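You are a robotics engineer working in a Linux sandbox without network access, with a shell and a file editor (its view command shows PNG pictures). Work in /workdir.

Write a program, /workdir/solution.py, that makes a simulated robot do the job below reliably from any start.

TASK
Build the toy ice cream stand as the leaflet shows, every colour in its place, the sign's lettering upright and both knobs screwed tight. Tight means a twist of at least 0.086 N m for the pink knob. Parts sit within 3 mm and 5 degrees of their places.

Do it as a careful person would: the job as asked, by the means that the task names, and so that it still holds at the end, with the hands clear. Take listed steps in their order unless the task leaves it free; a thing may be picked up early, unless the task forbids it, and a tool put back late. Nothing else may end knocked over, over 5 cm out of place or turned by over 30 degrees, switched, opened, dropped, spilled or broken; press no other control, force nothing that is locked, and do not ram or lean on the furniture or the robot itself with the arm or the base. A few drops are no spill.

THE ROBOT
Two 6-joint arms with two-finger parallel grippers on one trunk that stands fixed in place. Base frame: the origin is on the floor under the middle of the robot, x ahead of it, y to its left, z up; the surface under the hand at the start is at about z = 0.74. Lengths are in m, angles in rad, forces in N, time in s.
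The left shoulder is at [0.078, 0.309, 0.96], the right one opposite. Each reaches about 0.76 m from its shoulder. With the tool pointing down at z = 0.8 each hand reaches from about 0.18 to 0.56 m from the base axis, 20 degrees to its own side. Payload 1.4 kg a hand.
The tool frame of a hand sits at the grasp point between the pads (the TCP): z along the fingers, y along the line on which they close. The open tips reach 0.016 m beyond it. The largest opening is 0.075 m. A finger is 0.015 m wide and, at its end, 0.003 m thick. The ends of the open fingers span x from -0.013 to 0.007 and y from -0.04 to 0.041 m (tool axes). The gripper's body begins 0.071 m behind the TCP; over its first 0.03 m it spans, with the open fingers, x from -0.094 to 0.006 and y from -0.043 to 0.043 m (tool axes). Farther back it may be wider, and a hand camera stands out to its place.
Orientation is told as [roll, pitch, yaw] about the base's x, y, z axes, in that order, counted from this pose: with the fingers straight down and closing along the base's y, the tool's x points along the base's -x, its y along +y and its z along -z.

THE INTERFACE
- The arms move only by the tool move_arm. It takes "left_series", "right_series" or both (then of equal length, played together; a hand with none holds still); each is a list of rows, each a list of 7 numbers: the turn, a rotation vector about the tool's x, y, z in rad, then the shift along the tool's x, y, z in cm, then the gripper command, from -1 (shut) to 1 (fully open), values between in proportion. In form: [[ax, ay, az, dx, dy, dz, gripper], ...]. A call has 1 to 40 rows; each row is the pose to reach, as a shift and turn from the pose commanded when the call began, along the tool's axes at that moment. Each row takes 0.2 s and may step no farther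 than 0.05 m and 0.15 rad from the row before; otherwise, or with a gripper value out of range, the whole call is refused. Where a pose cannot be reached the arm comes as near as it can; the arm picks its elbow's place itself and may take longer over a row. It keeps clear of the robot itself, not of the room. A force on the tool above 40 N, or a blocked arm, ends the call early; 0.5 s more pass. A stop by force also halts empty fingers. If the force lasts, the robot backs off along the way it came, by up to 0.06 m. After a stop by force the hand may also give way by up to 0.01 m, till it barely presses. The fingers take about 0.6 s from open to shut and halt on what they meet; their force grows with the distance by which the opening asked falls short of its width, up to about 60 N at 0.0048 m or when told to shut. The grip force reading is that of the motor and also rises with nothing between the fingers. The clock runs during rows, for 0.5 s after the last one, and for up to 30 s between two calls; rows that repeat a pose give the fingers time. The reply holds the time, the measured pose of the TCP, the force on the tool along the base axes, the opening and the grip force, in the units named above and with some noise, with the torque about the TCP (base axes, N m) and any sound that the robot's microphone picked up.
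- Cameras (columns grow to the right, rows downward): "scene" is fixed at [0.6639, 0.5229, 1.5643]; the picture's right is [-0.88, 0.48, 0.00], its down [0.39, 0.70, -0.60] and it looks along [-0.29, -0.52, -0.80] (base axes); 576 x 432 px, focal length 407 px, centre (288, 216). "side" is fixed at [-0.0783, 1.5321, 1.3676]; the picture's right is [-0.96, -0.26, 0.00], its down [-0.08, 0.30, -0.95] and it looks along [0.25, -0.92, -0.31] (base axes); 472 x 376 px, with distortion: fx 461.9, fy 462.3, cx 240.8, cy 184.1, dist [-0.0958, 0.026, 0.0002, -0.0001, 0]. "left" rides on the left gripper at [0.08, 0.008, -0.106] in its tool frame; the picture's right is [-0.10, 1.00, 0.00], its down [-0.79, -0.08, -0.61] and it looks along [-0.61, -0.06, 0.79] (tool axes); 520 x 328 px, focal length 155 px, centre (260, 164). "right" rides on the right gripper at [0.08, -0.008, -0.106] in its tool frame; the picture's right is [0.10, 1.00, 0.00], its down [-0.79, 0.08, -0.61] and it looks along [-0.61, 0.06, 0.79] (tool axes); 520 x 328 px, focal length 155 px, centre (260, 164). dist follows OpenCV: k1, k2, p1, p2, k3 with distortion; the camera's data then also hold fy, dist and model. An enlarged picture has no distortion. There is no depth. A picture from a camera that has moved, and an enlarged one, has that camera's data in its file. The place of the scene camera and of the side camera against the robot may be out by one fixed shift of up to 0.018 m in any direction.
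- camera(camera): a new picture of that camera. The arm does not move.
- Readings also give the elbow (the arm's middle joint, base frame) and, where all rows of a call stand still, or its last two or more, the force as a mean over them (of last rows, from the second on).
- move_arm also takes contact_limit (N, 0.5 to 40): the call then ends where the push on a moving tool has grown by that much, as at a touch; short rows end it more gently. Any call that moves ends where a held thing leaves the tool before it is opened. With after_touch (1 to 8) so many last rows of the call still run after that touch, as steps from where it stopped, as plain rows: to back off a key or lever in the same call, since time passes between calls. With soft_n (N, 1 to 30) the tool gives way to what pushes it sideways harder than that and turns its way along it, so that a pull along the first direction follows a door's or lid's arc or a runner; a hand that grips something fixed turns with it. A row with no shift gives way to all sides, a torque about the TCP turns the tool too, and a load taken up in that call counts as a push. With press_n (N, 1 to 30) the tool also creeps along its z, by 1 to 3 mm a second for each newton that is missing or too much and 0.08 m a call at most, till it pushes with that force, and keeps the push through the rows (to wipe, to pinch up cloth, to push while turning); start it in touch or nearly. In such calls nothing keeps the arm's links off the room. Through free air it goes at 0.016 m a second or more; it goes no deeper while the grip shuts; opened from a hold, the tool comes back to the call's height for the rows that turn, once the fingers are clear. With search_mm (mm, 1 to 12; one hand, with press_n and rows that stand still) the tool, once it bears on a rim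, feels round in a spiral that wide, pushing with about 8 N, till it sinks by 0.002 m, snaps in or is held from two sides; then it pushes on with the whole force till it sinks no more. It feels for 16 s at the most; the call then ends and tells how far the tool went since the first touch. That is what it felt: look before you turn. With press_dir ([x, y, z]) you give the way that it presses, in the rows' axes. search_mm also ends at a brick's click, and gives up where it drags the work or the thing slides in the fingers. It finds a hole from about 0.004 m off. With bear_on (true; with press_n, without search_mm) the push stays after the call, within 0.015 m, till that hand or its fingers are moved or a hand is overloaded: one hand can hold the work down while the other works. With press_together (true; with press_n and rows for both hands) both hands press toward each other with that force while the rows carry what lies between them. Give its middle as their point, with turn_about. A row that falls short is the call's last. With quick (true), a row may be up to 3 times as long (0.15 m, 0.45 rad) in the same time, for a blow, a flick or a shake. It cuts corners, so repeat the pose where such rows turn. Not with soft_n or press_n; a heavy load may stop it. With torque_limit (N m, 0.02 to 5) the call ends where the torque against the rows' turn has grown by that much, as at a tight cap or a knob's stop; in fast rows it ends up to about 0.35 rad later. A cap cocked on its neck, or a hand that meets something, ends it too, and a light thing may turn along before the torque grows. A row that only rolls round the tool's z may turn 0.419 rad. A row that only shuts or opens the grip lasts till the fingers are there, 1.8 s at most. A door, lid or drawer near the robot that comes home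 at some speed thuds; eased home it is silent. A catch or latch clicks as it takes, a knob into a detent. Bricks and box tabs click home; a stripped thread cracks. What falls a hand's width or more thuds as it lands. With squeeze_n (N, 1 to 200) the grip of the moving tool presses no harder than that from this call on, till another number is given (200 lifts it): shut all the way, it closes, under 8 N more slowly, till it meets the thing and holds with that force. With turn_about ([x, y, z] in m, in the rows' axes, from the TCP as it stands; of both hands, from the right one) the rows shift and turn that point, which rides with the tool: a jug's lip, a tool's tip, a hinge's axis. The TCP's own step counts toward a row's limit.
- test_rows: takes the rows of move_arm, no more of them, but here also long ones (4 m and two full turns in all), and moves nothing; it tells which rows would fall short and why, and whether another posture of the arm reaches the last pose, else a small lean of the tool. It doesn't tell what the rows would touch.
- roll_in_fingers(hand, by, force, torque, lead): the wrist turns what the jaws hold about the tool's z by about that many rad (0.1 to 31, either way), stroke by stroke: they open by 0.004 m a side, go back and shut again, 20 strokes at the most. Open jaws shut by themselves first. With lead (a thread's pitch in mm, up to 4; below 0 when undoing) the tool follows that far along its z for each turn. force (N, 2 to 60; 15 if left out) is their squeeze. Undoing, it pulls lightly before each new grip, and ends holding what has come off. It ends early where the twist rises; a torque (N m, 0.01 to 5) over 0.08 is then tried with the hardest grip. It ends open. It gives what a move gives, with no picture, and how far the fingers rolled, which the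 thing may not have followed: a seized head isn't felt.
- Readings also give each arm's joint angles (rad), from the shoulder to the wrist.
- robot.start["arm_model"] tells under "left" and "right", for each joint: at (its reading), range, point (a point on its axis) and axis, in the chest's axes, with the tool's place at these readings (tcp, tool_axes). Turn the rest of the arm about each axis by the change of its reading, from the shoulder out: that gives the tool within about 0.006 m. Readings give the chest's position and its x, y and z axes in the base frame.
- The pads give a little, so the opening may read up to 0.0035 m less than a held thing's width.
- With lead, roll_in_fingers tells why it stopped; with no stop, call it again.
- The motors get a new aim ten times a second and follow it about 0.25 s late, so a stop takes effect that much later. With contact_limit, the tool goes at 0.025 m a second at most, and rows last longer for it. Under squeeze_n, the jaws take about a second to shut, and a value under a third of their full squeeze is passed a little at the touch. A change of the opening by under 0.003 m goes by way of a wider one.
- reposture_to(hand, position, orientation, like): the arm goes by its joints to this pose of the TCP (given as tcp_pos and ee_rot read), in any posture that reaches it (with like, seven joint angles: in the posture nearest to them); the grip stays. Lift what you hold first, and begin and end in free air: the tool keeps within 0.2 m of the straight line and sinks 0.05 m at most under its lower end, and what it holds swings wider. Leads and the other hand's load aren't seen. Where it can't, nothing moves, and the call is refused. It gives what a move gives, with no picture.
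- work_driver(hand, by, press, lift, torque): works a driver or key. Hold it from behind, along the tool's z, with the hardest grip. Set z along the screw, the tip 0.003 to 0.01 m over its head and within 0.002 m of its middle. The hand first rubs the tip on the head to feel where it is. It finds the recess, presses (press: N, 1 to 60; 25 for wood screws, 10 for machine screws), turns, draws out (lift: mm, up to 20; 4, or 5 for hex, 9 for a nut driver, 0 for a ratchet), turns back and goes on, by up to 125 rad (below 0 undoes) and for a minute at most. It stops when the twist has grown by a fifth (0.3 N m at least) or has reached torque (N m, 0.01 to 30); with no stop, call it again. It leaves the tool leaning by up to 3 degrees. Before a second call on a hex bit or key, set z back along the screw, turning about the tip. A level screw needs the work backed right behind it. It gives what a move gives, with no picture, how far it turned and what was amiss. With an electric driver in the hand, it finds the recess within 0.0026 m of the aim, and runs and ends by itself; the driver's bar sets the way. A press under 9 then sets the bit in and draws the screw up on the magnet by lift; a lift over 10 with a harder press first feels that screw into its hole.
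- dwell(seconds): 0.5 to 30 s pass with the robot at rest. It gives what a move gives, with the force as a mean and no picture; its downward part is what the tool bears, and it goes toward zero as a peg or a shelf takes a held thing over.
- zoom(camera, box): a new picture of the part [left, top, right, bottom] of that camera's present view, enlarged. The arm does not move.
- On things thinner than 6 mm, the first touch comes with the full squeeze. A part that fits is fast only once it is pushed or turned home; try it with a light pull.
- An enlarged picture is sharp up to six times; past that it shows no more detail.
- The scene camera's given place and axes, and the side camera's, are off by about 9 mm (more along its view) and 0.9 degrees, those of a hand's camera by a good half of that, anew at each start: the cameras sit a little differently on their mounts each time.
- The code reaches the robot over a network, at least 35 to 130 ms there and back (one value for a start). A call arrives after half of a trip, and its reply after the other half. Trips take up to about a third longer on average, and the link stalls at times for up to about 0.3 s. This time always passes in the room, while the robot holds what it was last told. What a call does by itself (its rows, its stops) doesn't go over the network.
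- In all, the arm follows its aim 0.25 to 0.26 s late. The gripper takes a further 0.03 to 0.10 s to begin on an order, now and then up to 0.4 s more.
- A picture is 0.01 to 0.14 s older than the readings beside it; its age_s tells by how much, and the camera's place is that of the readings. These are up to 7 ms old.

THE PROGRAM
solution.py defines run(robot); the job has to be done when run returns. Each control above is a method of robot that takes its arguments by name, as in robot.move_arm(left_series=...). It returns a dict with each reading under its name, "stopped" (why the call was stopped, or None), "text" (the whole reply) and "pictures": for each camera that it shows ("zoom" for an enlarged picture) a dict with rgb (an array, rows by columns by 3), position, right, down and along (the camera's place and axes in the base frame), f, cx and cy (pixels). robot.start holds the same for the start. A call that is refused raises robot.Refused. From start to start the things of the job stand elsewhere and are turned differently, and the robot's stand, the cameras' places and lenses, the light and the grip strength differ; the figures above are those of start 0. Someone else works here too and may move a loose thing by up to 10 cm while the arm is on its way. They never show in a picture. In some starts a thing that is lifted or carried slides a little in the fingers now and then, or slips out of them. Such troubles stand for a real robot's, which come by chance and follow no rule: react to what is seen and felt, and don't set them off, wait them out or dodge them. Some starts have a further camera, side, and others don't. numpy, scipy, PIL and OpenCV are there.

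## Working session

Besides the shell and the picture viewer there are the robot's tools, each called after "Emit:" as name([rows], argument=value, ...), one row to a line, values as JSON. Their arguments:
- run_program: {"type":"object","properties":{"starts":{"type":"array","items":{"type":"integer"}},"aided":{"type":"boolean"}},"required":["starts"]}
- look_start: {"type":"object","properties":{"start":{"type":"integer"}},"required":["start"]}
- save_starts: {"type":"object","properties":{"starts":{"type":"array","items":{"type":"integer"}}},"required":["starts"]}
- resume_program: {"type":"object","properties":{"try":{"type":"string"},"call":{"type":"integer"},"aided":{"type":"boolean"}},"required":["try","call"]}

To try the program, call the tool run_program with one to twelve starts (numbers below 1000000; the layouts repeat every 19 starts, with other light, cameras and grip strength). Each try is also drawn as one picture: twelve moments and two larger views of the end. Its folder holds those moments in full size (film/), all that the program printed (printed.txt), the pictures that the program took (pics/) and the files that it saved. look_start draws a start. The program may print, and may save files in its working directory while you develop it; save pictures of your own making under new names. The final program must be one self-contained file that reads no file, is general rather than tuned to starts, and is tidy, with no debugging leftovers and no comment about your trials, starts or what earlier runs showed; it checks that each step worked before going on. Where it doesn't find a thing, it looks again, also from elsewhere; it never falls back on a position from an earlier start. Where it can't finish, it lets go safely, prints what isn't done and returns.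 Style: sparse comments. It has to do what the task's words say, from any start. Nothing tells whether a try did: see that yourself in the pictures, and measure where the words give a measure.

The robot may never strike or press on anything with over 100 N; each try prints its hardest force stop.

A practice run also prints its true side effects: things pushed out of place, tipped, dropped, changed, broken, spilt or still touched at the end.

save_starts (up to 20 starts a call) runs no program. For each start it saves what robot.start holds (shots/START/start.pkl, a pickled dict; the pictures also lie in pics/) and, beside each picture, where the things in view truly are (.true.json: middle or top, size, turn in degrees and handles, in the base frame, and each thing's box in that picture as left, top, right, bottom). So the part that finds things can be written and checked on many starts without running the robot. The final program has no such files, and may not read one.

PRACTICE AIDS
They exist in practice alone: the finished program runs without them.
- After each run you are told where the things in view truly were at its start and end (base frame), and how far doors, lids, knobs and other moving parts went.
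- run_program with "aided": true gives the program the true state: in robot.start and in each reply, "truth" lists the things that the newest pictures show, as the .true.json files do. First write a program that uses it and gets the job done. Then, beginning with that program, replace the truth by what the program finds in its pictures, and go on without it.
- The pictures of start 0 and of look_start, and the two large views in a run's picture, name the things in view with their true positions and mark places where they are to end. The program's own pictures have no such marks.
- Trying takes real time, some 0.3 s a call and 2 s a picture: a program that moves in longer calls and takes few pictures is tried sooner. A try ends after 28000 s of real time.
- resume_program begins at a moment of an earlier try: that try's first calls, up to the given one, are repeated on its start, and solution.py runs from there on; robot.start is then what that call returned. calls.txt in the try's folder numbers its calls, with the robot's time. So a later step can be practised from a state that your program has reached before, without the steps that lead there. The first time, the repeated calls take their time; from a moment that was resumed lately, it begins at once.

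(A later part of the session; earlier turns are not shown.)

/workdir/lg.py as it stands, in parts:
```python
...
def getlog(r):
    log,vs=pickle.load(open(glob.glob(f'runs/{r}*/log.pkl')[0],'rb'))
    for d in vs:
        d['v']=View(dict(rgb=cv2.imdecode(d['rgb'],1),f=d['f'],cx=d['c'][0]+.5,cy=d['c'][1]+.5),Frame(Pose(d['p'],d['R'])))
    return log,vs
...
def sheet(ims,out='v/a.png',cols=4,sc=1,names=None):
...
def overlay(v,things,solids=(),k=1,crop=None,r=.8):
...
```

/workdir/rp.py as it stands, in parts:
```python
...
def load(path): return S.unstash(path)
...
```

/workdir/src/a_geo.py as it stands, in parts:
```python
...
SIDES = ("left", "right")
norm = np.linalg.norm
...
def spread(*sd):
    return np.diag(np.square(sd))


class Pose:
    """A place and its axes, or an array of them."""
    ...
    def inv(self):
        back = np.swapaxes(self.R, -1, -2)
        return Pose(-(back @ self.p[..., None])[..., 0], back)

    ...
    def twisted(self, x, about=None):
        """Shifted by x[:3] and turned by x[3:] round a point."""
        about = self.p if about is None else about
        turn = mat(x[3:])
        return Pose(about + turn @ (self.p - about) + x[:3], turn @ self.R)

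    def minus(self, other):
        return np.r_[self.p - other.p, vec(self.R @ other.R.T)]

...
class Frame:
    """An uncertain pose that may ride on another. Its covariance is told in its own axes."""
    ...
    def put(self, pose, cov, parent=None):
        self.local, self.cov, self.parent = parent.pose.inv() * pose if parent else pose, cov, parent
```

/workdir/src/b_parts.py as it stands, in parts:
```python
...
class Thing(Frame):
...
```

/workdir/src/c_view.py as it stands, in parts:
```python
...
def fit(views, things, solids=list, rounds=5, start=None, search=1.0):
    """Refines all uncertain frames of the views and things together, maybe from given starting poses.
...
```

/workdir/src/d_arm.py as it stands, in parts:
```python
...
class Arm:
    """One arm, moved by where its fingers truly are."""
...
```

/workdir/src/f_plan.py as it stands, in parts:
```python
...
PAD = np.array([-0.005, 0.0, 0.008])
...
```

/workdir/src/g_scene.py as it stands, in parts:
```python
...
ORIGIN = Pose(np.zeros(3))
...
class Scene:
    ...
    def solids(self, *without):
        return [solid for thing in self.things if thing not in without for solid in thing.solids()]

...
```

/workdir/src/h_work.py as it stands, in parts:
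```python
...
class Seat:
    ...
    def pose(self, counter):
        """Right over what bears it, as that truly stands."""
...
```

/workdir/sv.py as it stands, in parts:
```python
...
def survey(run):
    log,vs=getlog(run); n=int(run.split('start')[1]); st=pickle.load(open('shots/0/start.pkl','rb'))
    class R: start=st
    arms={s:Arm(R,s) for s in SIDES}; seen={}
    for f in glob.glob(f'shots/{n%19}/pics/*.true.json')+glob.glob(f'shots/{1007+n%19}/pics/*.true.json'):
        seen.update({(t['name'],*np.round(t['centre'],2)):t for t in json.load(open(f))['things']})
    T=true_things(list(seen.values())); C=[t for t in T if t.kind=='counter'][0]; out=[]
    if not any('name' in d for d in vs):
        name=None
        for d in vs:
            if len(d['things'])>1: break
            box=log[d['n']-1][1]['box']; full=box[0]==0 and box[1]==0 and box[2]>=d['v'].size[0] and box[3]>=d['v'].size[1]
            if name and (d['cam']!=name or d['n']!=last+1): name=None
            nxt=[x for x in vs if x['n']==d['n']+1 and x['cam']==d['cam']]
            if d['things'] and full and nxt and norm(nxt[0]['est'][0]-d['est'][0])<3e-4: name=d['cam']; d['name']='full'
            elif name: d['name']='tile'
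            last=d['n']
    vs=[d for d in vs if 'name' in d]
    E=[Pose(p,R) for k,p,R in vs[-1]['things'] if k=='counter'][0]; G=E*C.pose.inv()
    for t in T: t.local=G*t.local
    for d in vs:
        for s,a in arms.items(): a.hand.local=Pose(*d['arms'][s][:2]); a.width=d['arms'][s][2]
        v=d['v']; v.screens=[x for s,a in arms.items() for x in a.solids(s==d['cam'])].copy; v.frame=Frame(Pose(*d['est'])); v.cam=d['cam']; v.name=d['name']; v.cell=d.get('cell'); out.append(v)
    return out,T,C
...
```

View /workdir/runs/028_start38/film.png

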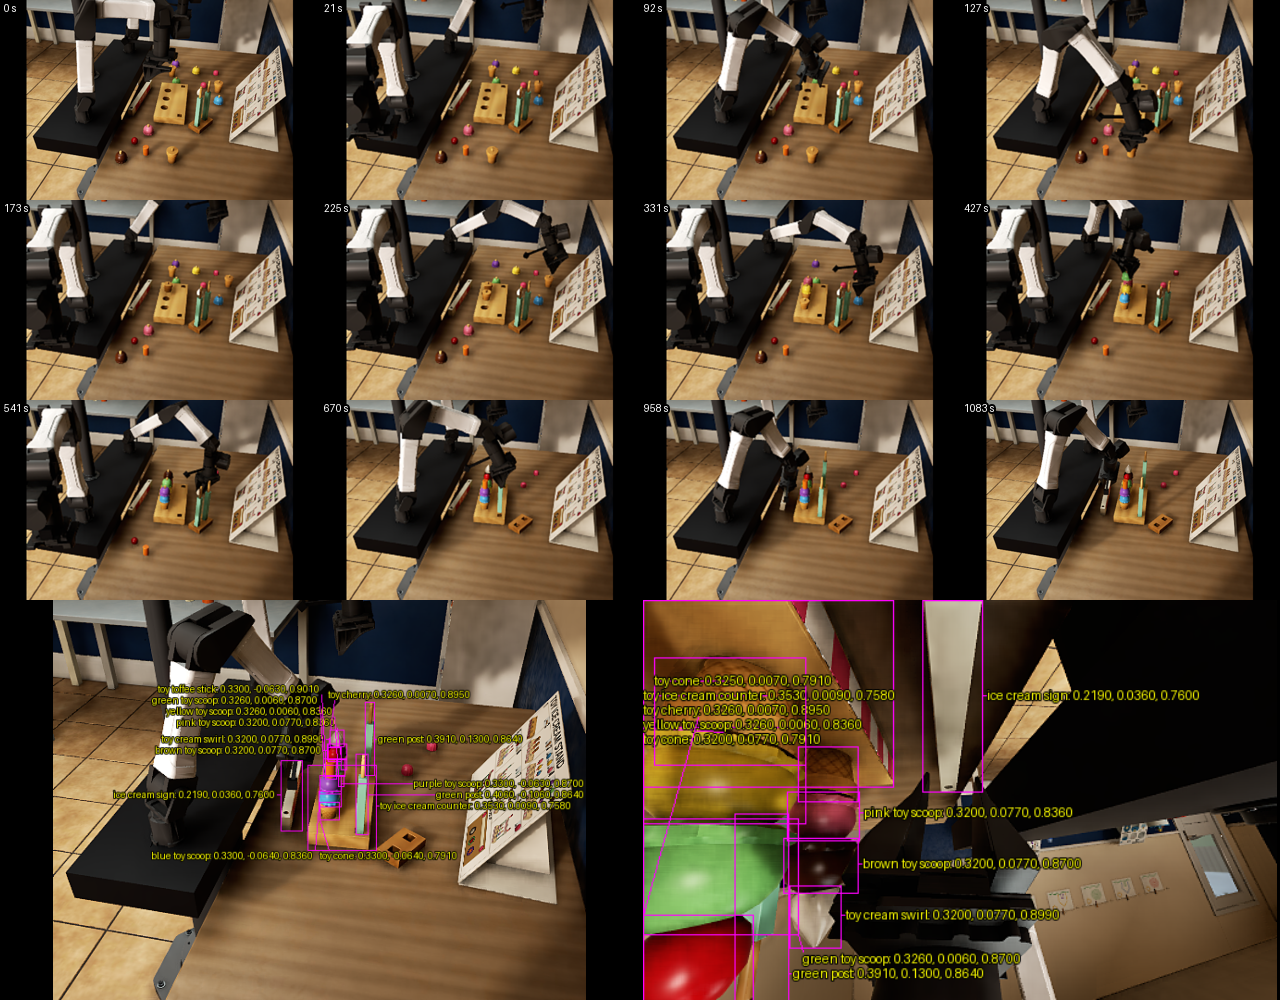

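```bash
cd /workdir; sed -n '450,480p' runs/028_start38/dbg.txt | grep -v "register\|final\|hand off" | cut -c1-260; sed -n '228,240p' runs/028_start38/dbg.txt | cut -c1-200; python3 - <<'E'
import pickle
for n,calls in ((38,range(521,527)),):
    log,vs=pickle.load(open(f'runs/028_start{n}/log.pkl','rb'))
    for i in calls:
        name,k,r=log[i-1]; print(i,name,{a:(len(b),b[0][-1]) if isinstance(b,list) and isinstance(b[0],list) else b for a,b in k.items()},r.get('right_width'),r.get('right_gripper_force'),r.get('right_tcp_pos'),r.get('stopped'))
E
for n in 55 42; do grep -n -B9 -A3 "TROUBLE stopped" runs/028_start$n/dbg.txt | cut -c1-220; done
```

```text
[706 853] travel right [array([ 0.448, -0.273,  1.03 ])]
[714 856] travel right [array([ 0.11, -0.54,  1.  ])]
[715 862] beliefs pos:2.8/74 pos:3.6/68 blu:1.0/67 pur:2.0/65 gre:1.5/63 pin:0.3/78 yel:0.3/80 bro:1.7/68 che:2.3/67 tof:2.5/87 kno:2.7/58 kno:2.8/60 con:0.0/0 con:0.0/0 swi:3.0/69 con:0.1/51
[715 862] find sign  0.51 [0.2006 0.0631 0.74  ] lean 0.01
[715 862] choose sign right 3.0 tilt 35 grip [ 0.  0. 22.] lean 0.15  [0.4 0.  0.9]
[715 862] travel right [array([ 0.172, -0.348,  1.031]), array([ 0.224, -0.115,  0.981]), array([ 0.199, -0.018,  0.92 ]), array([0.21 , 0.055, 0.815])]
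[718 893]   look counter:0.73[61, 45] sign:0.83[98, 45] hand [-0.3 -0.  -0.  -0.8 -3.4  0.3]
[720 896]   look counter:0.75[48] sign:0.91[100] hand [-1.  -1.6  3.3 -6.6 -3.9 -1. ]
[721 897]   at grasp [0.1 1.8 0.5 3.  2.3 3.8]
[722 899]   width 0.0215 0.022
[722 899]   slant [0.159  0.0175 0.9871]
[723 900] TROUBLE no free way for the right arm
[724 924] TROUBLE no free way for the right arm
[725 940] TROUBLE no free way for the right arm
[726 958] TROUBLE no free way for the right arm
[727 975] TROUBLE no free way for the right arm
[728 997] TROUBLE no free way for the right arm
[729 1017] TROUBLE no free way for the right arm
[730 1039] TROUBLE no free way for the right arm
[734 1083] real 2375 s
[317 427]   look green:0.90[83, 29, 52] counter:0.90[69, 155, 138] blue:0.93[58, 44, 59] pink:0.94[0, 33, 32] yellow:0.98[80, 62, 82] brown:0.93[80, 106, 0] cone:0.80[0, 0, 11] cone:0.77[7, 4, 15] con
[320 431]   look green:0.90[100, 52] counter:0.92[32, 138] blue:0.94[55, 65] pink:0.84[0, 15] yellow:0.97[72, 74] brown:0.88[62, 0] cone:0.80[0, 11] cone:0.72[10, 15] cone:0.82[18, 0] hand [-0.2 -0.1 
[320 431]   aim [  0.9  -1.7  21.5 -12.6  -2.7   2.5]
[321 434]   down [ 0.4 -2.3 -0.3 -4.3  2.9  0.9] [1.1 0.8 3. ]
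[322 435]   home [ 0.4 -2.6 -0.7 -5.5  1.5  0.5] [0.4 0.2 5.2]
[326 438]   look green:0.96[117, 89] counter:0.91[42, 147] blue:0.96[59, 81] pink:0.84[5, 10] yellow:0.96[45, 41] brown:0.89[74, 11] cone:0.70[0, 6] cone:0.73[7, 15] cone:0.70[9, 0] hand [-0.4 -0.3 -0
[326 438]   confirm [ 0.3721 -0.3799 -0.1661 -0.436   0.2088 -0.0838]
[326 438] STASH m10 call 326
[326 438] choose purple left 4.2 tilt 20 grip [ 0.  0. 21.] lean 0.00  [ 0.3 -0.   0.8]
[326 438] TROUBLE no free way for the left arm
[326 438] travel left [array([0.279, 0.212, 1.012]), array([0.24, 0.42, 1.  ])]
[343 456] counter 0.54 0.75 [0.331  0.0332 0.74  ] -1.5008867760408648
[343 456] beliefs sig:0.9/11 pos:0.8/76 pos:0.7/72 blu:1.0/76 pur:1.0/68 gre:1.0/80 pin:0.0/0 yel:0.3/64 bro:0.8/83 che:0.8/70 tof:1.0/71 kno:1.0/62 kno:0.7/57 con:0.0/0 con:0.0/0 swi:0.5/49 con:0.1/5
521 move_arm {'right_series': (4, -0.20266666666666677)} 0.0298 0.1 [0.3838, -0.1038, 0.9328] None
522 zoom {'camera': 'right', 'box': [113, 20, 412, 209]} None None None None
523 zoom {'camera': 'scene', 'box': [256, 166, 405, 278]} None None None None
524 move_arm {'right_series': (3, -0.9733333333333334)} 0.0065 48.1 [0.3838, -0.1033, 0.9345] None
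525 move_arm {'right_series': (16, -0.9733333333333334)} 0.0 0.1 [0.3147, -0.1097, 0.8811] stopped in row 7 (right hand): the held thing left the tool; the commanded pose is now the measured one
526 move_arm {'right_series': (17, -0.9733333333333334)} 0.0 0.0 [0.1276, -0.5705, 0.9993] None
387-[668 877]   down [ 0.   1.9  4.6  6.  -1.2  2.7] [-0.4 -1.6  0.2]
388-[669 878]   home [ 0.5  1.6 -0.4  5.2 -1.   2.2] [-1.5 -0.8  2.9]
389-[673 881]   look post:0.90[100, 119] counter:0.81[64, 190] blue:0.83[5, 15] cone:0.73[0, 7] hand [-0.1472 -0.0807  0.155  -0.0085 -0.1632  0.0021]
390-[673 881]   confirm [   0.1    0.3   -0.5   -0.4    1.2 1545.7]
391-[673 881] STASH m17 call 673
392-[673 881] hooks [('left', -inf), ('right', -16.3), ('left', -17.31), ('right', -inf)]
393-[673 881] ease out right -16.300538605141924 [ 0.1942 -0.0872  0.7398] 1.5389529011910155 [ 0.0049  0.0063 -0.    ]
394-[674 887] travel right [array([ 0.275, -0.251,  0.919]), array([ 0.204, -0.255,  0.802])]
395-[675 889]    >> move_arm stopped in row 4 (right hand): the held thing left the tool; the commanded pose is now the measured one
396:[675 889] TROUBLE stopped in row 4 (right hand): the held thing left the tool; the commanded pose is now the measured one
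397-[675 889] travel right [array([ 0.24, -0.42,  1.  ])]
398-[706 892] counter 0.88 0.54 [ 0.3638 -0.092   0.74  ] -1.7344041607872296
399-[706 892] beliefs sig:1.7/37 pos:1.4/62 blu:0.3/67 pur:0.8/61 gre:0.9/59 pin:1.0/44 yel:0.3/68 bro:1.1/60 che:1.3/62 tof:1.7/66 kno:0.9/56 kno:1.6/45 con:0.0/0 con:0.0/0 con:0.0/0 swi:1.1/50 pos:0.8/66
158-[231 276] STASH m06 call 231
159-[231 276] choose blue right 3.8 tilt 25 grip [ 0.  0. 21.] lean 0.00  [ 0.5 -0.   0.8]
160-[231 276] travel left [array([0.24, 0.42, 1.  ])]
161-[232 286] travel right [array([ 0.302, -0.396,  0.816])]
162-[235 289]   look blue:0.97[79, 59] hand [ 1.2  1.   1.3 -1.2 -4.5 -0.1]
163-[237 291]   look blue:0.94[82] hand [ 0.0521  0.0881  0.3788 -1.1126 -0.2432  0.09  ]
164-[238 293]   at grasp [-0.7 -0.2 -0.2 -6.3 -0.  -0.4]
165-[239 294]   width 0.0436 0.043
166-[240 296]    >> move_arm stopped in row 3 (right hand): the held thing left the tool; the commanded pose is now the measured one
167:[240 296] TROUBLE stopped in row 3 (right hand): the held thing left the tool; the commanded pose is now the measured one
168-[242 298] travel right [array([ 0.24, -0.42,  1.  ])]
169-[270 302] counter 1.35 0.61 [0.4655 0.0127 0.74  ] -0.09264681105346516
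170-[270 302] find blue  0.58 [ 0.3116 -0.379   0.74  ] lean 0.00
```

```bash
cd /workdir; F='register\|final\|hand off'; awk '/choose swirl/{f=1} f' runs/028_start51/dbg.txt | grep -v "$F" | grep -v "travel.*1.03 \]" | cut -c1-210 | head -60
```

```text
[436 522] choose swirl left 2.6 tilt 20 grip [ 0.  0. 17.] lean 0.00  [ 0.4 -0.   0.9]
[436 522] travel left [array([0.492, 0.021, 0.921]), array([0.526, 0.174, 0.813])]
[440 531]   look swirl:0.88[43, 40, 49] hand [-0.2737 -0.381   0.222  -0.474   0.0454 -0.1301]
[442 533]   look swirl:0.78[47] hand [-0.0009  0.0185  0.0137  0.0514  0.0342  0.0024]
[443 534]   at grasp [-0.4 -0.5  1.3 -1.7 -2.7  1.6]
[444 536]   width 0.0286 0.029
[445 537] travel left [array([0.435, 0.035, 0.932]), array([ 0.393, -0.023,  0.941])]
[450 541]   look swirl:0.48[69, 30, 26, 41] counter:0.88[22, 106, 174, 0] blue:0.93[0, 25, 33, 0] purple:0.91[0, 66, 36, 0] green:0.94[69, 56, 77, 73] pink:0.95[8, 18, 42, 28] yellow:0.97[4, 19, 39, 27] brown:0
[454 546]   look swirl:0.54[75, 29, 43] counter:0.83[17, 177, 0] blue:0.91[0, 33, 0] purple:0.91[0, 31, 0] green:0.95[50, 59, 73] pink:0.93[0, 42, 31] yellow:0.96[0, 41, 27] brown:0.95[98, 80, 75] cone:0.71[0, 
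[454 546]   aim [ 1.9 -1.3 23.1 -4.1 -7.  -2.7]
[455 552]   down [  2.3  -3.    4.1 -12.4 -14.    3.4] [ 2.5 -2.4  4.8]
[456 552]   home [  3.8  -5.    4.  -26.8 -26.    4.8] [ 2.4 -2.7  6.5]
[457 554]    >> move_arm heard: thud
[461 555]   look swirl:0.29[77, 46, 46] green:0.94[66, 88, 73] pink:0.94[19, 42, 39] yellow:0.96[9, 36, 27] brown:0.97[78, 62, 50] cone:0.76[0, 13, 0] cone:0.84[0, 7, 15] hand [-0.0415  0.1928 -0.0774  0.703  -
[461 555]   confirm [-2.7 -0.7  2.   0.5 -2.9 -0.4]
[464 555]   look swirl:0.30[73, 48, 46] green:0.93[62, 88, 73] pink:0.94[16, 42, 37] yellow:0.96[7, 36, 27] brown:0.98[78, 62, 49] cone:0.82[0, 13, 0] cone:0.84[0, 7, 15] hand [ 0.0236  0.1981 -0.1061  0.4336 -
[464 555]   confirm [ -4.4   0.3   0.1 -18.6  -7.2 -13.6]
[464 555] TROUBLE the swirl did not stay where it was set
[464 555] travel left [array([0.24, 0.42, 1.  ])]
[495 564] counter 1.58 0.57 [0.4576 0.0074 0.74  ] 0.16199344886657305
[495 564] find swirl  0.21 [ 0.3559 -0.121   0.7399] lean 0.00
[517 577] travel left [array([0.24, 0.42, 1.  ])]
[543 592] travel right [array([ 0.11, -0.54,  1.  ])]
[544 598] beliefs sig:4.6/39 pos:3.9/63 pos:3.1/58 blu:1.1/53 pur:4.0/60 gre:6.1/68 pin:1.5/53 yel:1.7/63 bro:5.2/70 che:3.8/66 tof:3.9/57 kno:3.6/55 kno:3.7/57 con:0.0/0 con:0.1/42 con:0.4/42
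[544 598] find swirl  0.35 [ 0.5064 -0.1042  0.7401] lean 0.00
[544 598] find swirl fallen 0.46 [ 0.5115 -0.0977  0.7594] lean 2.00
[544 598] STASH m13 call 544
[544 598] choose swirl right 4.4 tilt 30 grip [  0.   0. 140.] lean 0.00 RELAY [ 0.3 -0.1  0.7]
[544 598] travel right [array([ 0.29 , -0.402,  1.004]), array([ 0.422, -0.213,  0.931])]
[547 633]   look post:0.95[87, 91] post:0.55[55, 31] hand [ 0.1792  0.1149 -0.032  -0.0397  0.0255 -0.3004]
[549 635]   look post:0.92[131] post:0.62[9] hand [ 0.1394  0.0444 -0.4675  0.3521 -0.3716 -0.1677]
[550 637]   at grasp [-0.5 -0.1  1.3  1.5  1.4  4.4]
[551 638]   width 0.0171 0.018
[552 640] travel right [array([ 0.355, -0.16 ,  0.947]), array([ 0.271, -0.15 ,  0.91 ])]
[556 643]   look post:0.85[95, 0, 80] counter:0.97[156, 282, 91] hand [ 0.2 -0.3  0.4  2.4 -0.3  3.5]
[559 646]   look post:0.81[99, 86] counter:0.98[173, 86] hand [-0.3  0.6  0.3 -0.1  1.5  3.5]
[559 646]   aim [ 1.   1.  10.4 -2.2 -2.1 18.9]
[560 648]   down [ 0.9  0.7 -0.6  6.3 -5.   4. ] [-0.7  1.8  8.1]
[560 648]   home [ 0.9  0.7 -0.6  6.3 -5.   4. ] [-0.7  1.8  8.1]
[564 651]   look post:0.82[120, 124] counter:0.97[204, 85] hand [ 0.5 -0.6 -0.  -1.7 -0.4 -2.1]
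[564 651]   confirm [  0.8   0.4  -1.1  -4.2  -3.8 -20.4]
[564 651] STASH m14 call 564
[564 651] choose swirl right 4.4 tilt 30 grip [  0.   0. 140.] lean 0.00 RELAY [ 0.3 -0.3  0.7]
[564 651] travel right [array([ 0.246, -0.139,  0.986]), array([ 0.336, -0.132,  0.984]), array([ 0.438, -0.132,  0.934])]
[568 680]   look post:0.86[135, 77, 31] hand [-0.7 -0.6 -0.3 -2.   1.5 -1.2]
[570 682]   look post:0.86[136] hand [-0.1231  0.0674 -0.0107  0.0902  0.2497  0.0379]
[571 684]   at grasp [ 0.   0.1 -0.1 -1.   1.7  1.8]
[572 685]   width 0.0166 0.018
[573 686] travel right [array([ 0.415, -0.218,  0.958]), array([ 0.332, -0.3  ,  0.908])]
[578 691]   look post:0.87[96, 0, 58, 37] hand [-1.3 -0.5 -0.   0.9  1.5 -0. ]
[582 694]   look post:0.82[96, 64, 47] hand [-0.9561 -0.4675  0.2004 -0.1442  0.9126  0.1398]
[582 694]   aim [-1.6 -1.3 11.2  0.8  4.1  5.7]
[583 696]   down [  7.6  -0.3   5.9   0.3 -22.6  -1.7] [-3.1  0.2  9.7]
[588 699]   look post:0.81[93, 63, 46] hand [-1.8 -0.5 -0.1 -0.   4.7 -0.1]
[588 699]   aim [ -2.6  -1.3  11.1 -11.1  35.7   1. ]
[589 702]   down [  8.6   0.9   5.6   0.3 -19.7   3.3] [-0.8  0.5  9. ]
[594 705]   look post:0.81[89, 50, 51] hand [ 0.   0.3 -0.3 -0.1  2.6  0.2]
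[594 705]   aim [  1.4  -0.4  10.4   2.8  42.5 -10.7]
[597 707]   look post:0.74[89, 49] hand [ 0.7196  0.0356  0.3841  0.0436 -0.9702  0.0911]
[597 707]   aim [-0.  -1.5  9.2 -4.5 -2.  -7.7]
```

View /workdir/runs/028_start51/film.png

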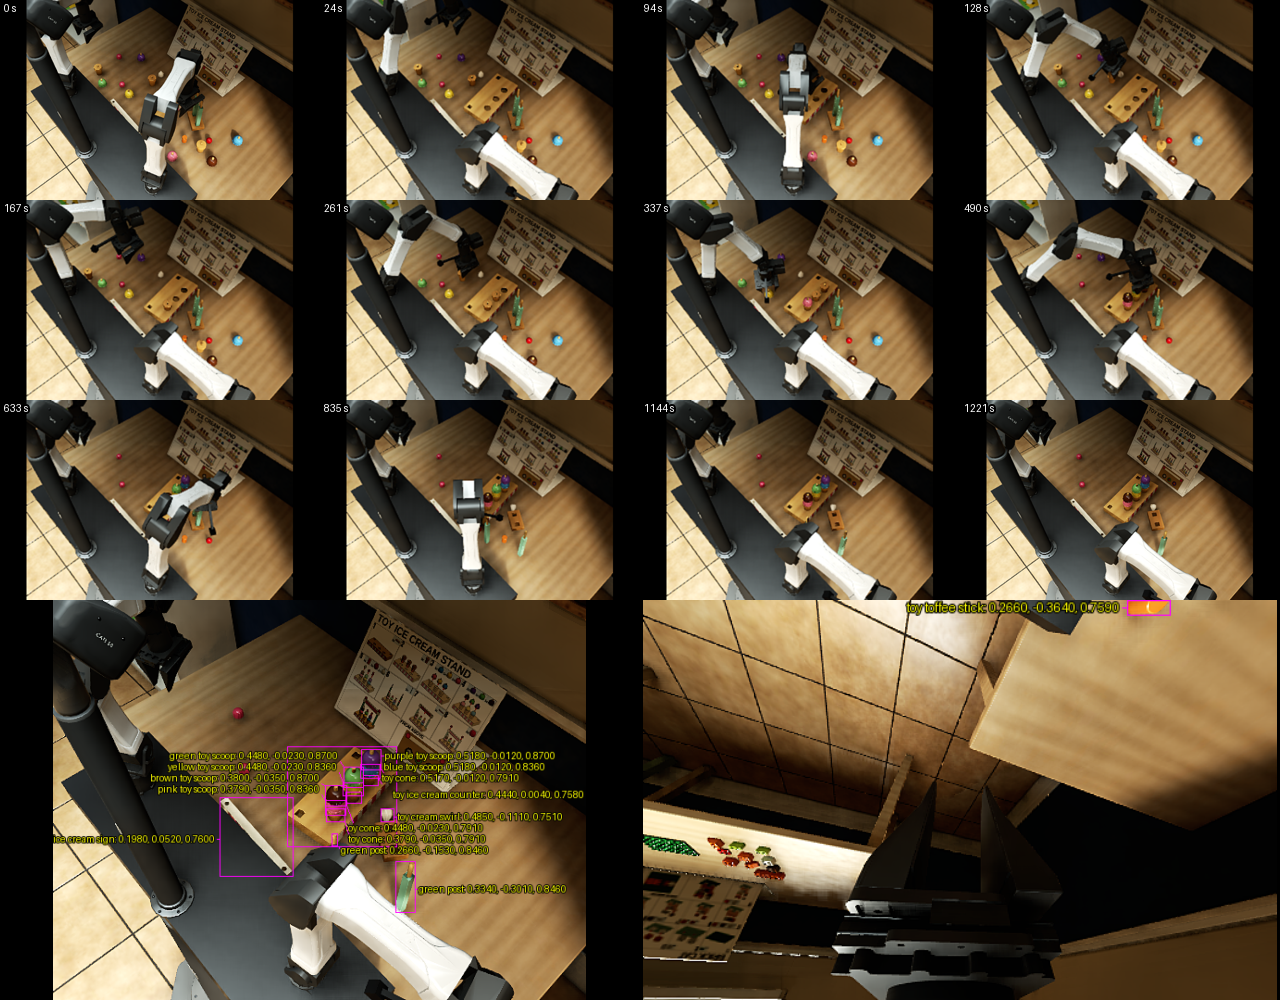

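```bash
cd /workdir; ls runs/028_start51 | head -20; ls runs/028_start51/*/ | head; cat mont.py; python3 - <<'E'
import cv2,glob,numpy as np
fs=[glob.glob(f'runs/028_start51/**/L{n:04d}.jpg',recursive=True)[0] for n in (442,450,454)]
ims=[cv2.imread(f) for f in fs]; w=max(i.shape[1] for i in ims)
cv2.imwrite('v/a.png',np.vstack([np.pad(i,((0,0),(0,w-i.shape[1]),(0,0))) for i in ims]))
E
grep -h -A7 "choose swirl" runs/028_start*/dbg.txt runs/021_start*/dbg.txt | grep -o "look swirl:[^]]*]" | tr '\n' ' '
```

```text
L0117.jpg
L0119.jpg
L0127.jpg
L0131.jpg
L0138.jpg
L0142.jpg
L0144.jpg
L0229.jpg
L0231.jpg
L0238.jpg
L0241.jpg
L0247.jpg
L0252.jpg
L0254.jpg
L0262.jpg
L0266.jpg
L0272.jpg
L0276.jpg
L0278.jpg
L0286.jpg
runs/028_start51/film/:
00_0s.png
01_24s.png
02_94s.png
03_128s.png
04_167s.png
05_261s.png
06_337s.png
07_490s.png
08_633s.png
import sys,cv2,numpy as np
out=sys.argv[1]; cols=int(sys.argv[2]); sc=float(sys.argv[3])
ims=[]
for f in sys.argv[4:]:
    im=cv2.imread(f)
    im=cv2.resize(im,None,fx=sc,fy=sc,interpolation=cv2.INTER_CUBIC if sc>1 else cv2.INTER_AREA)
    cv2.putText(im,f.split('/')[-1][:-4],(3,14),0,0.5,(0,255,255),1)
    ims.append(im)
h=max(i.shape[0] for i in ims);w=max(i.shape[1] for i in ims)
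rows=-(-len(ims)//cols)
M=np.zeros((rows*h,cols*w,3),np.uint8)
for k,i in enumerate(ims):
    M[k//cols*h:k//cols*h+i.shape[0],k%cols*w:k%cols*w+i.shape[1]]=i
cv2.imwrite(out,M)
look swirl:0.93[48, 33, 24] look swirl:0.94[43, 53, 59] look swirl:0.94[48] look swirl:0.92[50, 15, 23, 35] look swirl:0.96[52, 21, 31, 40] look swirl:0.94[45] look swirl:0.94[48] look swirl:0.88[43, 40, 49] look swirl:0.78[47] look swirl:0.48[69, 30, 26, 41] look swirl:0.95[47, 32, 44] look swirl:0.91[48] look swirl:0.87[41, 60, 65] look swirl:0.76[46] 
```

View /workdir/v/a.png

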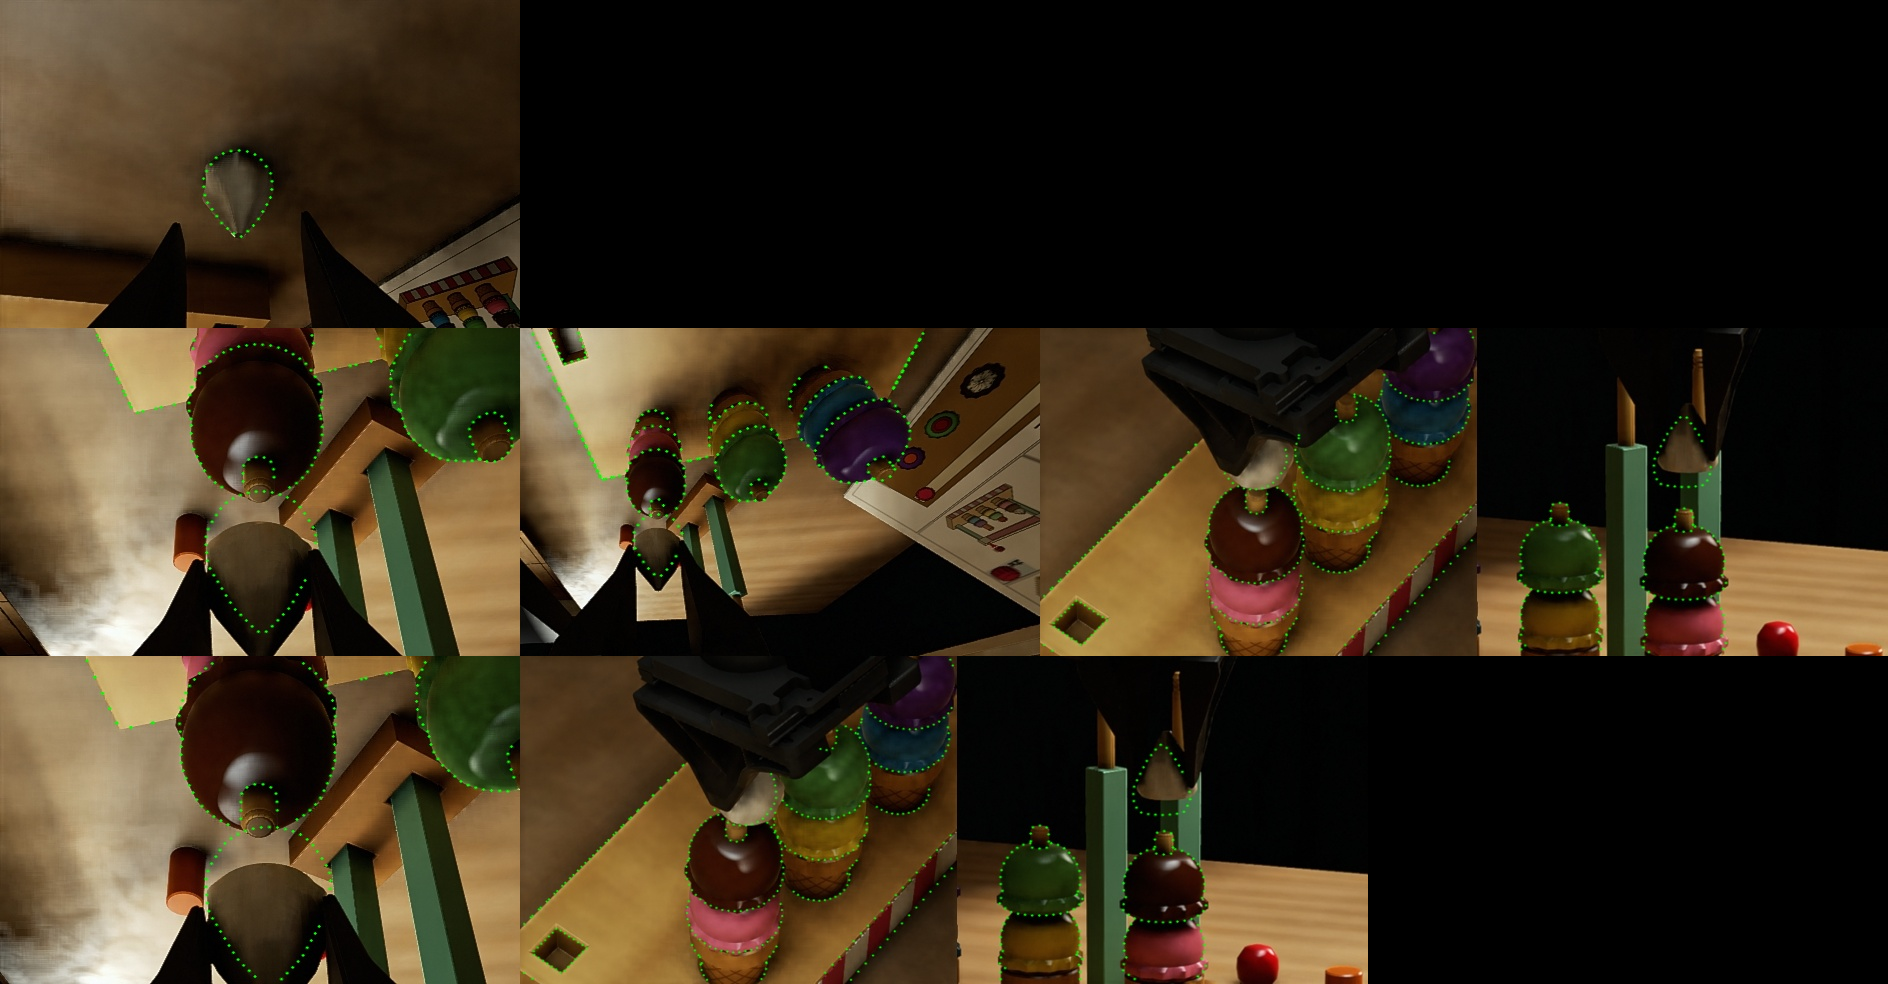

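```bash
cd /workdir; cat rp.py | head -50; grep -h "  down\|  home" runs/028_start*/dbg.txt | wc -l; python3 - <<'E'
import re,glob,collections
import numpy as np
for f in sorted(glob.glob('runs/028_*/dbg.txt')):
    kind=None; out=[]
    for l in open(f):
        m=re.search(r'choose (\w+)',l)
        if m: kind=m.group(1); out.append(' '+kind[:3]+('R' if 'RELAY' in l else '')+':')
        m=re.search(r'  (down|home) \[([^]]*)\]',l)
        if m: v=[float(x) for x in m.group(2).split()]; out.append('%s%.1f'%(m.group(1)[0],v[2]))
    print(f[9:16],''.join(out)[:700])
E
```

```text
"""offline helpers: load a stash"""
import pickle, sys, numpy as np, types
import solution as S
from solution import *
class Fake:
    n=0;t=0;f=sys.stdout
    def keep(*a): pass
S.robot_debug=Fake()
np.set_printoptions(precision=4,suppress=True,linewidth=200)
def load(path): return S.unstash(path)
def reading(r,side): return Pose(r[side+'_tcp_pos'],Rotation.from_euler('xyz',r[side+'_ee_rot']).as_matrix()@DOWNWARD)
224
start38  con:d4.6h-0.8 con: con:d4.6h-0.4 con:d5.2h-0.2 pin:d-0.5h-0.9 yel:d-0.0h-0.4 blu:d-0.4h-0.8 bro:d-1.2h-1.1 gre:d-0.3h-0.7 pur: pur:d-0.1h-0.6 swi:d-1.2h-1.2 che:d0.1h-0.0 tof:d-0.6h-0.5 pos:d7.8h-0.6 pos:d5.8h-0.1 sig:
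start42  con:d5.0h-0.2 con:d4.2h-0.7 con:d5.3h-1.4 pin:d1.5h-0.4 yel:d-0.3h-0.2 blu: blu:d2.2h1.7 bro:d0.5h-0.0 gre:d-0.5h-0.4 pur:d2.6h-1.3 swi:d0.5h-1.3 che:d0.2h0.4 tof:d0.5h0.8 pos:d7.8h-0.3 pos:d16.4d16.7d15.7d8.3h-0.3 sig:d39.8h27.1 kno:d-0.8h-0.8 kno:d-0.9h-0.2
start47  con:d4.7h-0.2 con:d6.4h-0.6 con:d5.6h-0.2 pin:d0.0h-0.1 yel:d0.1h-0.3 blu:d-0.0h-0.1 bro:d1.1h0.7 gre:d0.9h-0.2 pur:d0.5h0.1 swi:d-0.3h0.0 che:d0.4h0.2 tof:d0.3h0.3 pos:d6.9h0.6 pos:d5.7h-0.4 sig:d-1.2h-1.2 sig:d39.9h2.5 kno:d-0.2h0.1
start50  con: con:d3.6h-0.9 con:d5.0h-0.7 con:d5.1h-0.6 pin:d-0.4h-0.6 yel:d2.6h-0.7 bluR:d-0.3h-0.3 blu:d-0.1h-0.4 bro:d-0.1h-0.3 gre:d0.0h-0.2 pur:d0.2h0.3 swi:d-0.2h-1.9 che:d-0.3h-0.8 tof:d-0.3h0.1 pos:d3.9h0.2 pos:d4.7h-0.2 sig:d-0.7h-0.7 sig:d-0.2h-0.2 sig:d-0.3h-0.3 sig:d39.9h0.7 kno:d-1.9h-1.3 knoR:d0.2h0.2 kno:d-1.1h-1.2
start51  con:d4.7h-0.1 con: con:d4.6h-0.4 conR:d-0.1h-0.1 con:d4.2h0.1 pin:d0.2h0.0 yel:d0.4h0.1 blu:d1.3h-1.1 bro:d-0.1h-0.3 gre:d0.3h0.2 pur:d0.7h1.0 swi:d4.1h4.0 swiR:d-0.6h-0.6 swiR:d5.9d5.6d5.5d3.2d3.1d2.1h2.1 swiR:d-0.2h-0.2 swiR:d-0.6h-0.6
start55  con:d6.4h-0.0 con:d4.4h-0.9 con:d0.5h-0.7 pin:d-0.4h-0.6 yel:d2.3h-0.8 blu:d-0.1h-0.3 bro:d0.3h0.3 gre:d0.1h-0.5 pur:d-0.1h-0.4 swi:d-1.1h-1.5 che:d-0.1h-0.2 tof:d-0.6h-0.6 pos:d23.9d24.4d22.5d24.9d25.7d23.2d21.1d20.7d-0.0h-0.0 pos:d5.3h-0.5 pos:d6.7h5.8 pos:d4.6h-0.4 sig:d38.0h26.0 kno:d-1.2h-0.8 kno:d0.1h-0.1
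```

```bash
cd /workdir; cat > hv.py <<'E'
"""replay of looks"""
from lg import *
import re,functools
def say(*a): pass
st=pickle.load(open('shots/0/start.pkl','rb'))
class R0: start=st
@functools.lru_cache(1)
def data(run): return getlog(run)
def looks(run):
    out=[];held=False;kind=None
    for l in open(glob.glob(f'runs/{run}/dbg.txt')[0]):
        if '  width' in l: held=True
        if '  home' in l or 'TROUBLE' in l: held=False
        m=re.match(r'\[(\d+) \d+\]   look (\w+):([\d.]+)\[([^]]*)\]',l)
        if m: out.append(dict(n=int(m.group(1)),kind=m.group(2),share=float(m.group(3)),k=len(m.group(4).split(',')),held=held,line=l))
    return out
def rebuild(run,L):
    log,vs=data(run); ds=[d for d in vs if L['n']-L['k']<d['n']<=L['n']]; d=ds[0]; side=d['cam']
    arms={s:Arm(R0,s) for s in SIDES}
    for s,a in arms.items(): a.hand.local=Pose(*d['arms'][s][:2]); a.width=d['arms'][s][2]
    arm=arms[side]; arm.hand.cov=spread(.001,.001,.001,.004,.004,.004); arm.camera.frame.local=arm.pose.inv()*Pose(*d['est'])
    T=[Thing(k,Pose(p,R)) for k,p,R in d['things']]; views=[]
    for x in ds:
        v=x['v']; v.screens=(lambda c:lambda:[y for s,a in arms.items() for y in a.solids(s==c)])(x['cam'])
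        v.frame=arm.camera.frame if x['cam']==side else Frame(ORIGIN,spread(0.0015,0.0015,0.002,0.0005,0.0005,0.001),Frame(Pose(*x['est']))); views.append(v)
    thing=min([t for t in T if t.kind==L['kind']],key=lambda t:norm(t.pose(t.shape.skin)-arm.pose.p,axis=1).min())
    if L['held']: thing.put(thing.pose,None,arm.hand)
    return arm,views,thing,T
E
cat > e33.py <<'E'
from hv import *
run,n=sys.argv[1],int(sys.argv[2]); L=[l for l in looks(run) if l['n']==n][0]
rng=np.random.default_rng(0); res=[]
for k in range(14):
    arm,views,thing,T=rebuild(run,L); S=lambda:[s for t in T for s in t.solids()]
    local=thing.local; thing.cov=spread(.005,.005,.005,.1,.1,.1); x=rng.normal(size=6)*[.005,.001,.005,.02,.15,.02]*(k>0)
    near=[t for t in T if t is not thing and t.kind in('counter','brown','green')]
    rep=fit(views,[thing]+near,S,start={thing:local.twisted(x,PAD)}); c,s=np.array([rep[v,thing] for v in views]).T
    print(k,'%.2f'%(c@s/c.sum()),s.round(2),(thing.local.twisted(np.zeros(6)).minus(local)*1000).round(1))
    res.append((c@s/c.sum(),[overlay(v,[thing],S()) for v in views]))
sheet(max(res,key=lambda r:r[0])[1],'v/a.png',cols=2)
E
OMP_NUM_THREADS=1 python3 e33.py 028_start51 450
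```

```text
0 0.53 [0.65 0.59 0.88 0.08] [  5.1   0.2   3.5 146.5  92.3 -64.5]
1 0.54 [0.58 0.55 0.92 0.17] [   3.7    1.2    2.3 -157.8   11.4   59.6]
2 0.53 [0.59 0.66 0.92 0.12] [  5.2   0.2   3.4 147.7  94.3 -64.4]
3 0.49 [0.57 0.52 0.92 0.1 ] [  5.3   1.6   4.5 -26.7  42.6  12.4]
4 0.54 [0.64 0.59 0.96 0.08] [  5.2   0.1   3.4 149.4  99.9 -72.7]
5 0.51 [0.63 0.52 0.92 0.07] [  5.7   1.8   4.7 -49.2  10.9  12. ]
6 0.54 [0.62 0.62 0.96 0.08] [  5.4   0.1   3.3 151.5 118.5 -72.6]
7 0.50 [0.51 0.52 0.92 0.19] [   3.7    1.2    2.2 -161.7   10.1   67.6]
8 0.53 [0.6  0.55 0.96 0.08] [  5.4   0.2   3.4 147.3 112.  -74.8]
9 0.52 [0.56 0.5  0.88 0.19] [   3.8    1.3    2.5 -176.7   18.    63.9]
10 0.51 [0.61 0.55 0.92 0.09] [  5.7   1.9   4.9 -57.7  24.4   9.6]
11 0.50 [0.48 0.54 0.92 0.22] [   3.8    1.3    2.3 -172.5   16.4   54.8]
12 0.52 [0.61 0.52 0.92 0.14] [  5.6   1.8   4.7 -48.8  39.5 -11. ]
13 0.52 [0.52 0.54 0.92 0.23] [   3.2    1.1    2.1 -162.8  -17.2   55.1]
```

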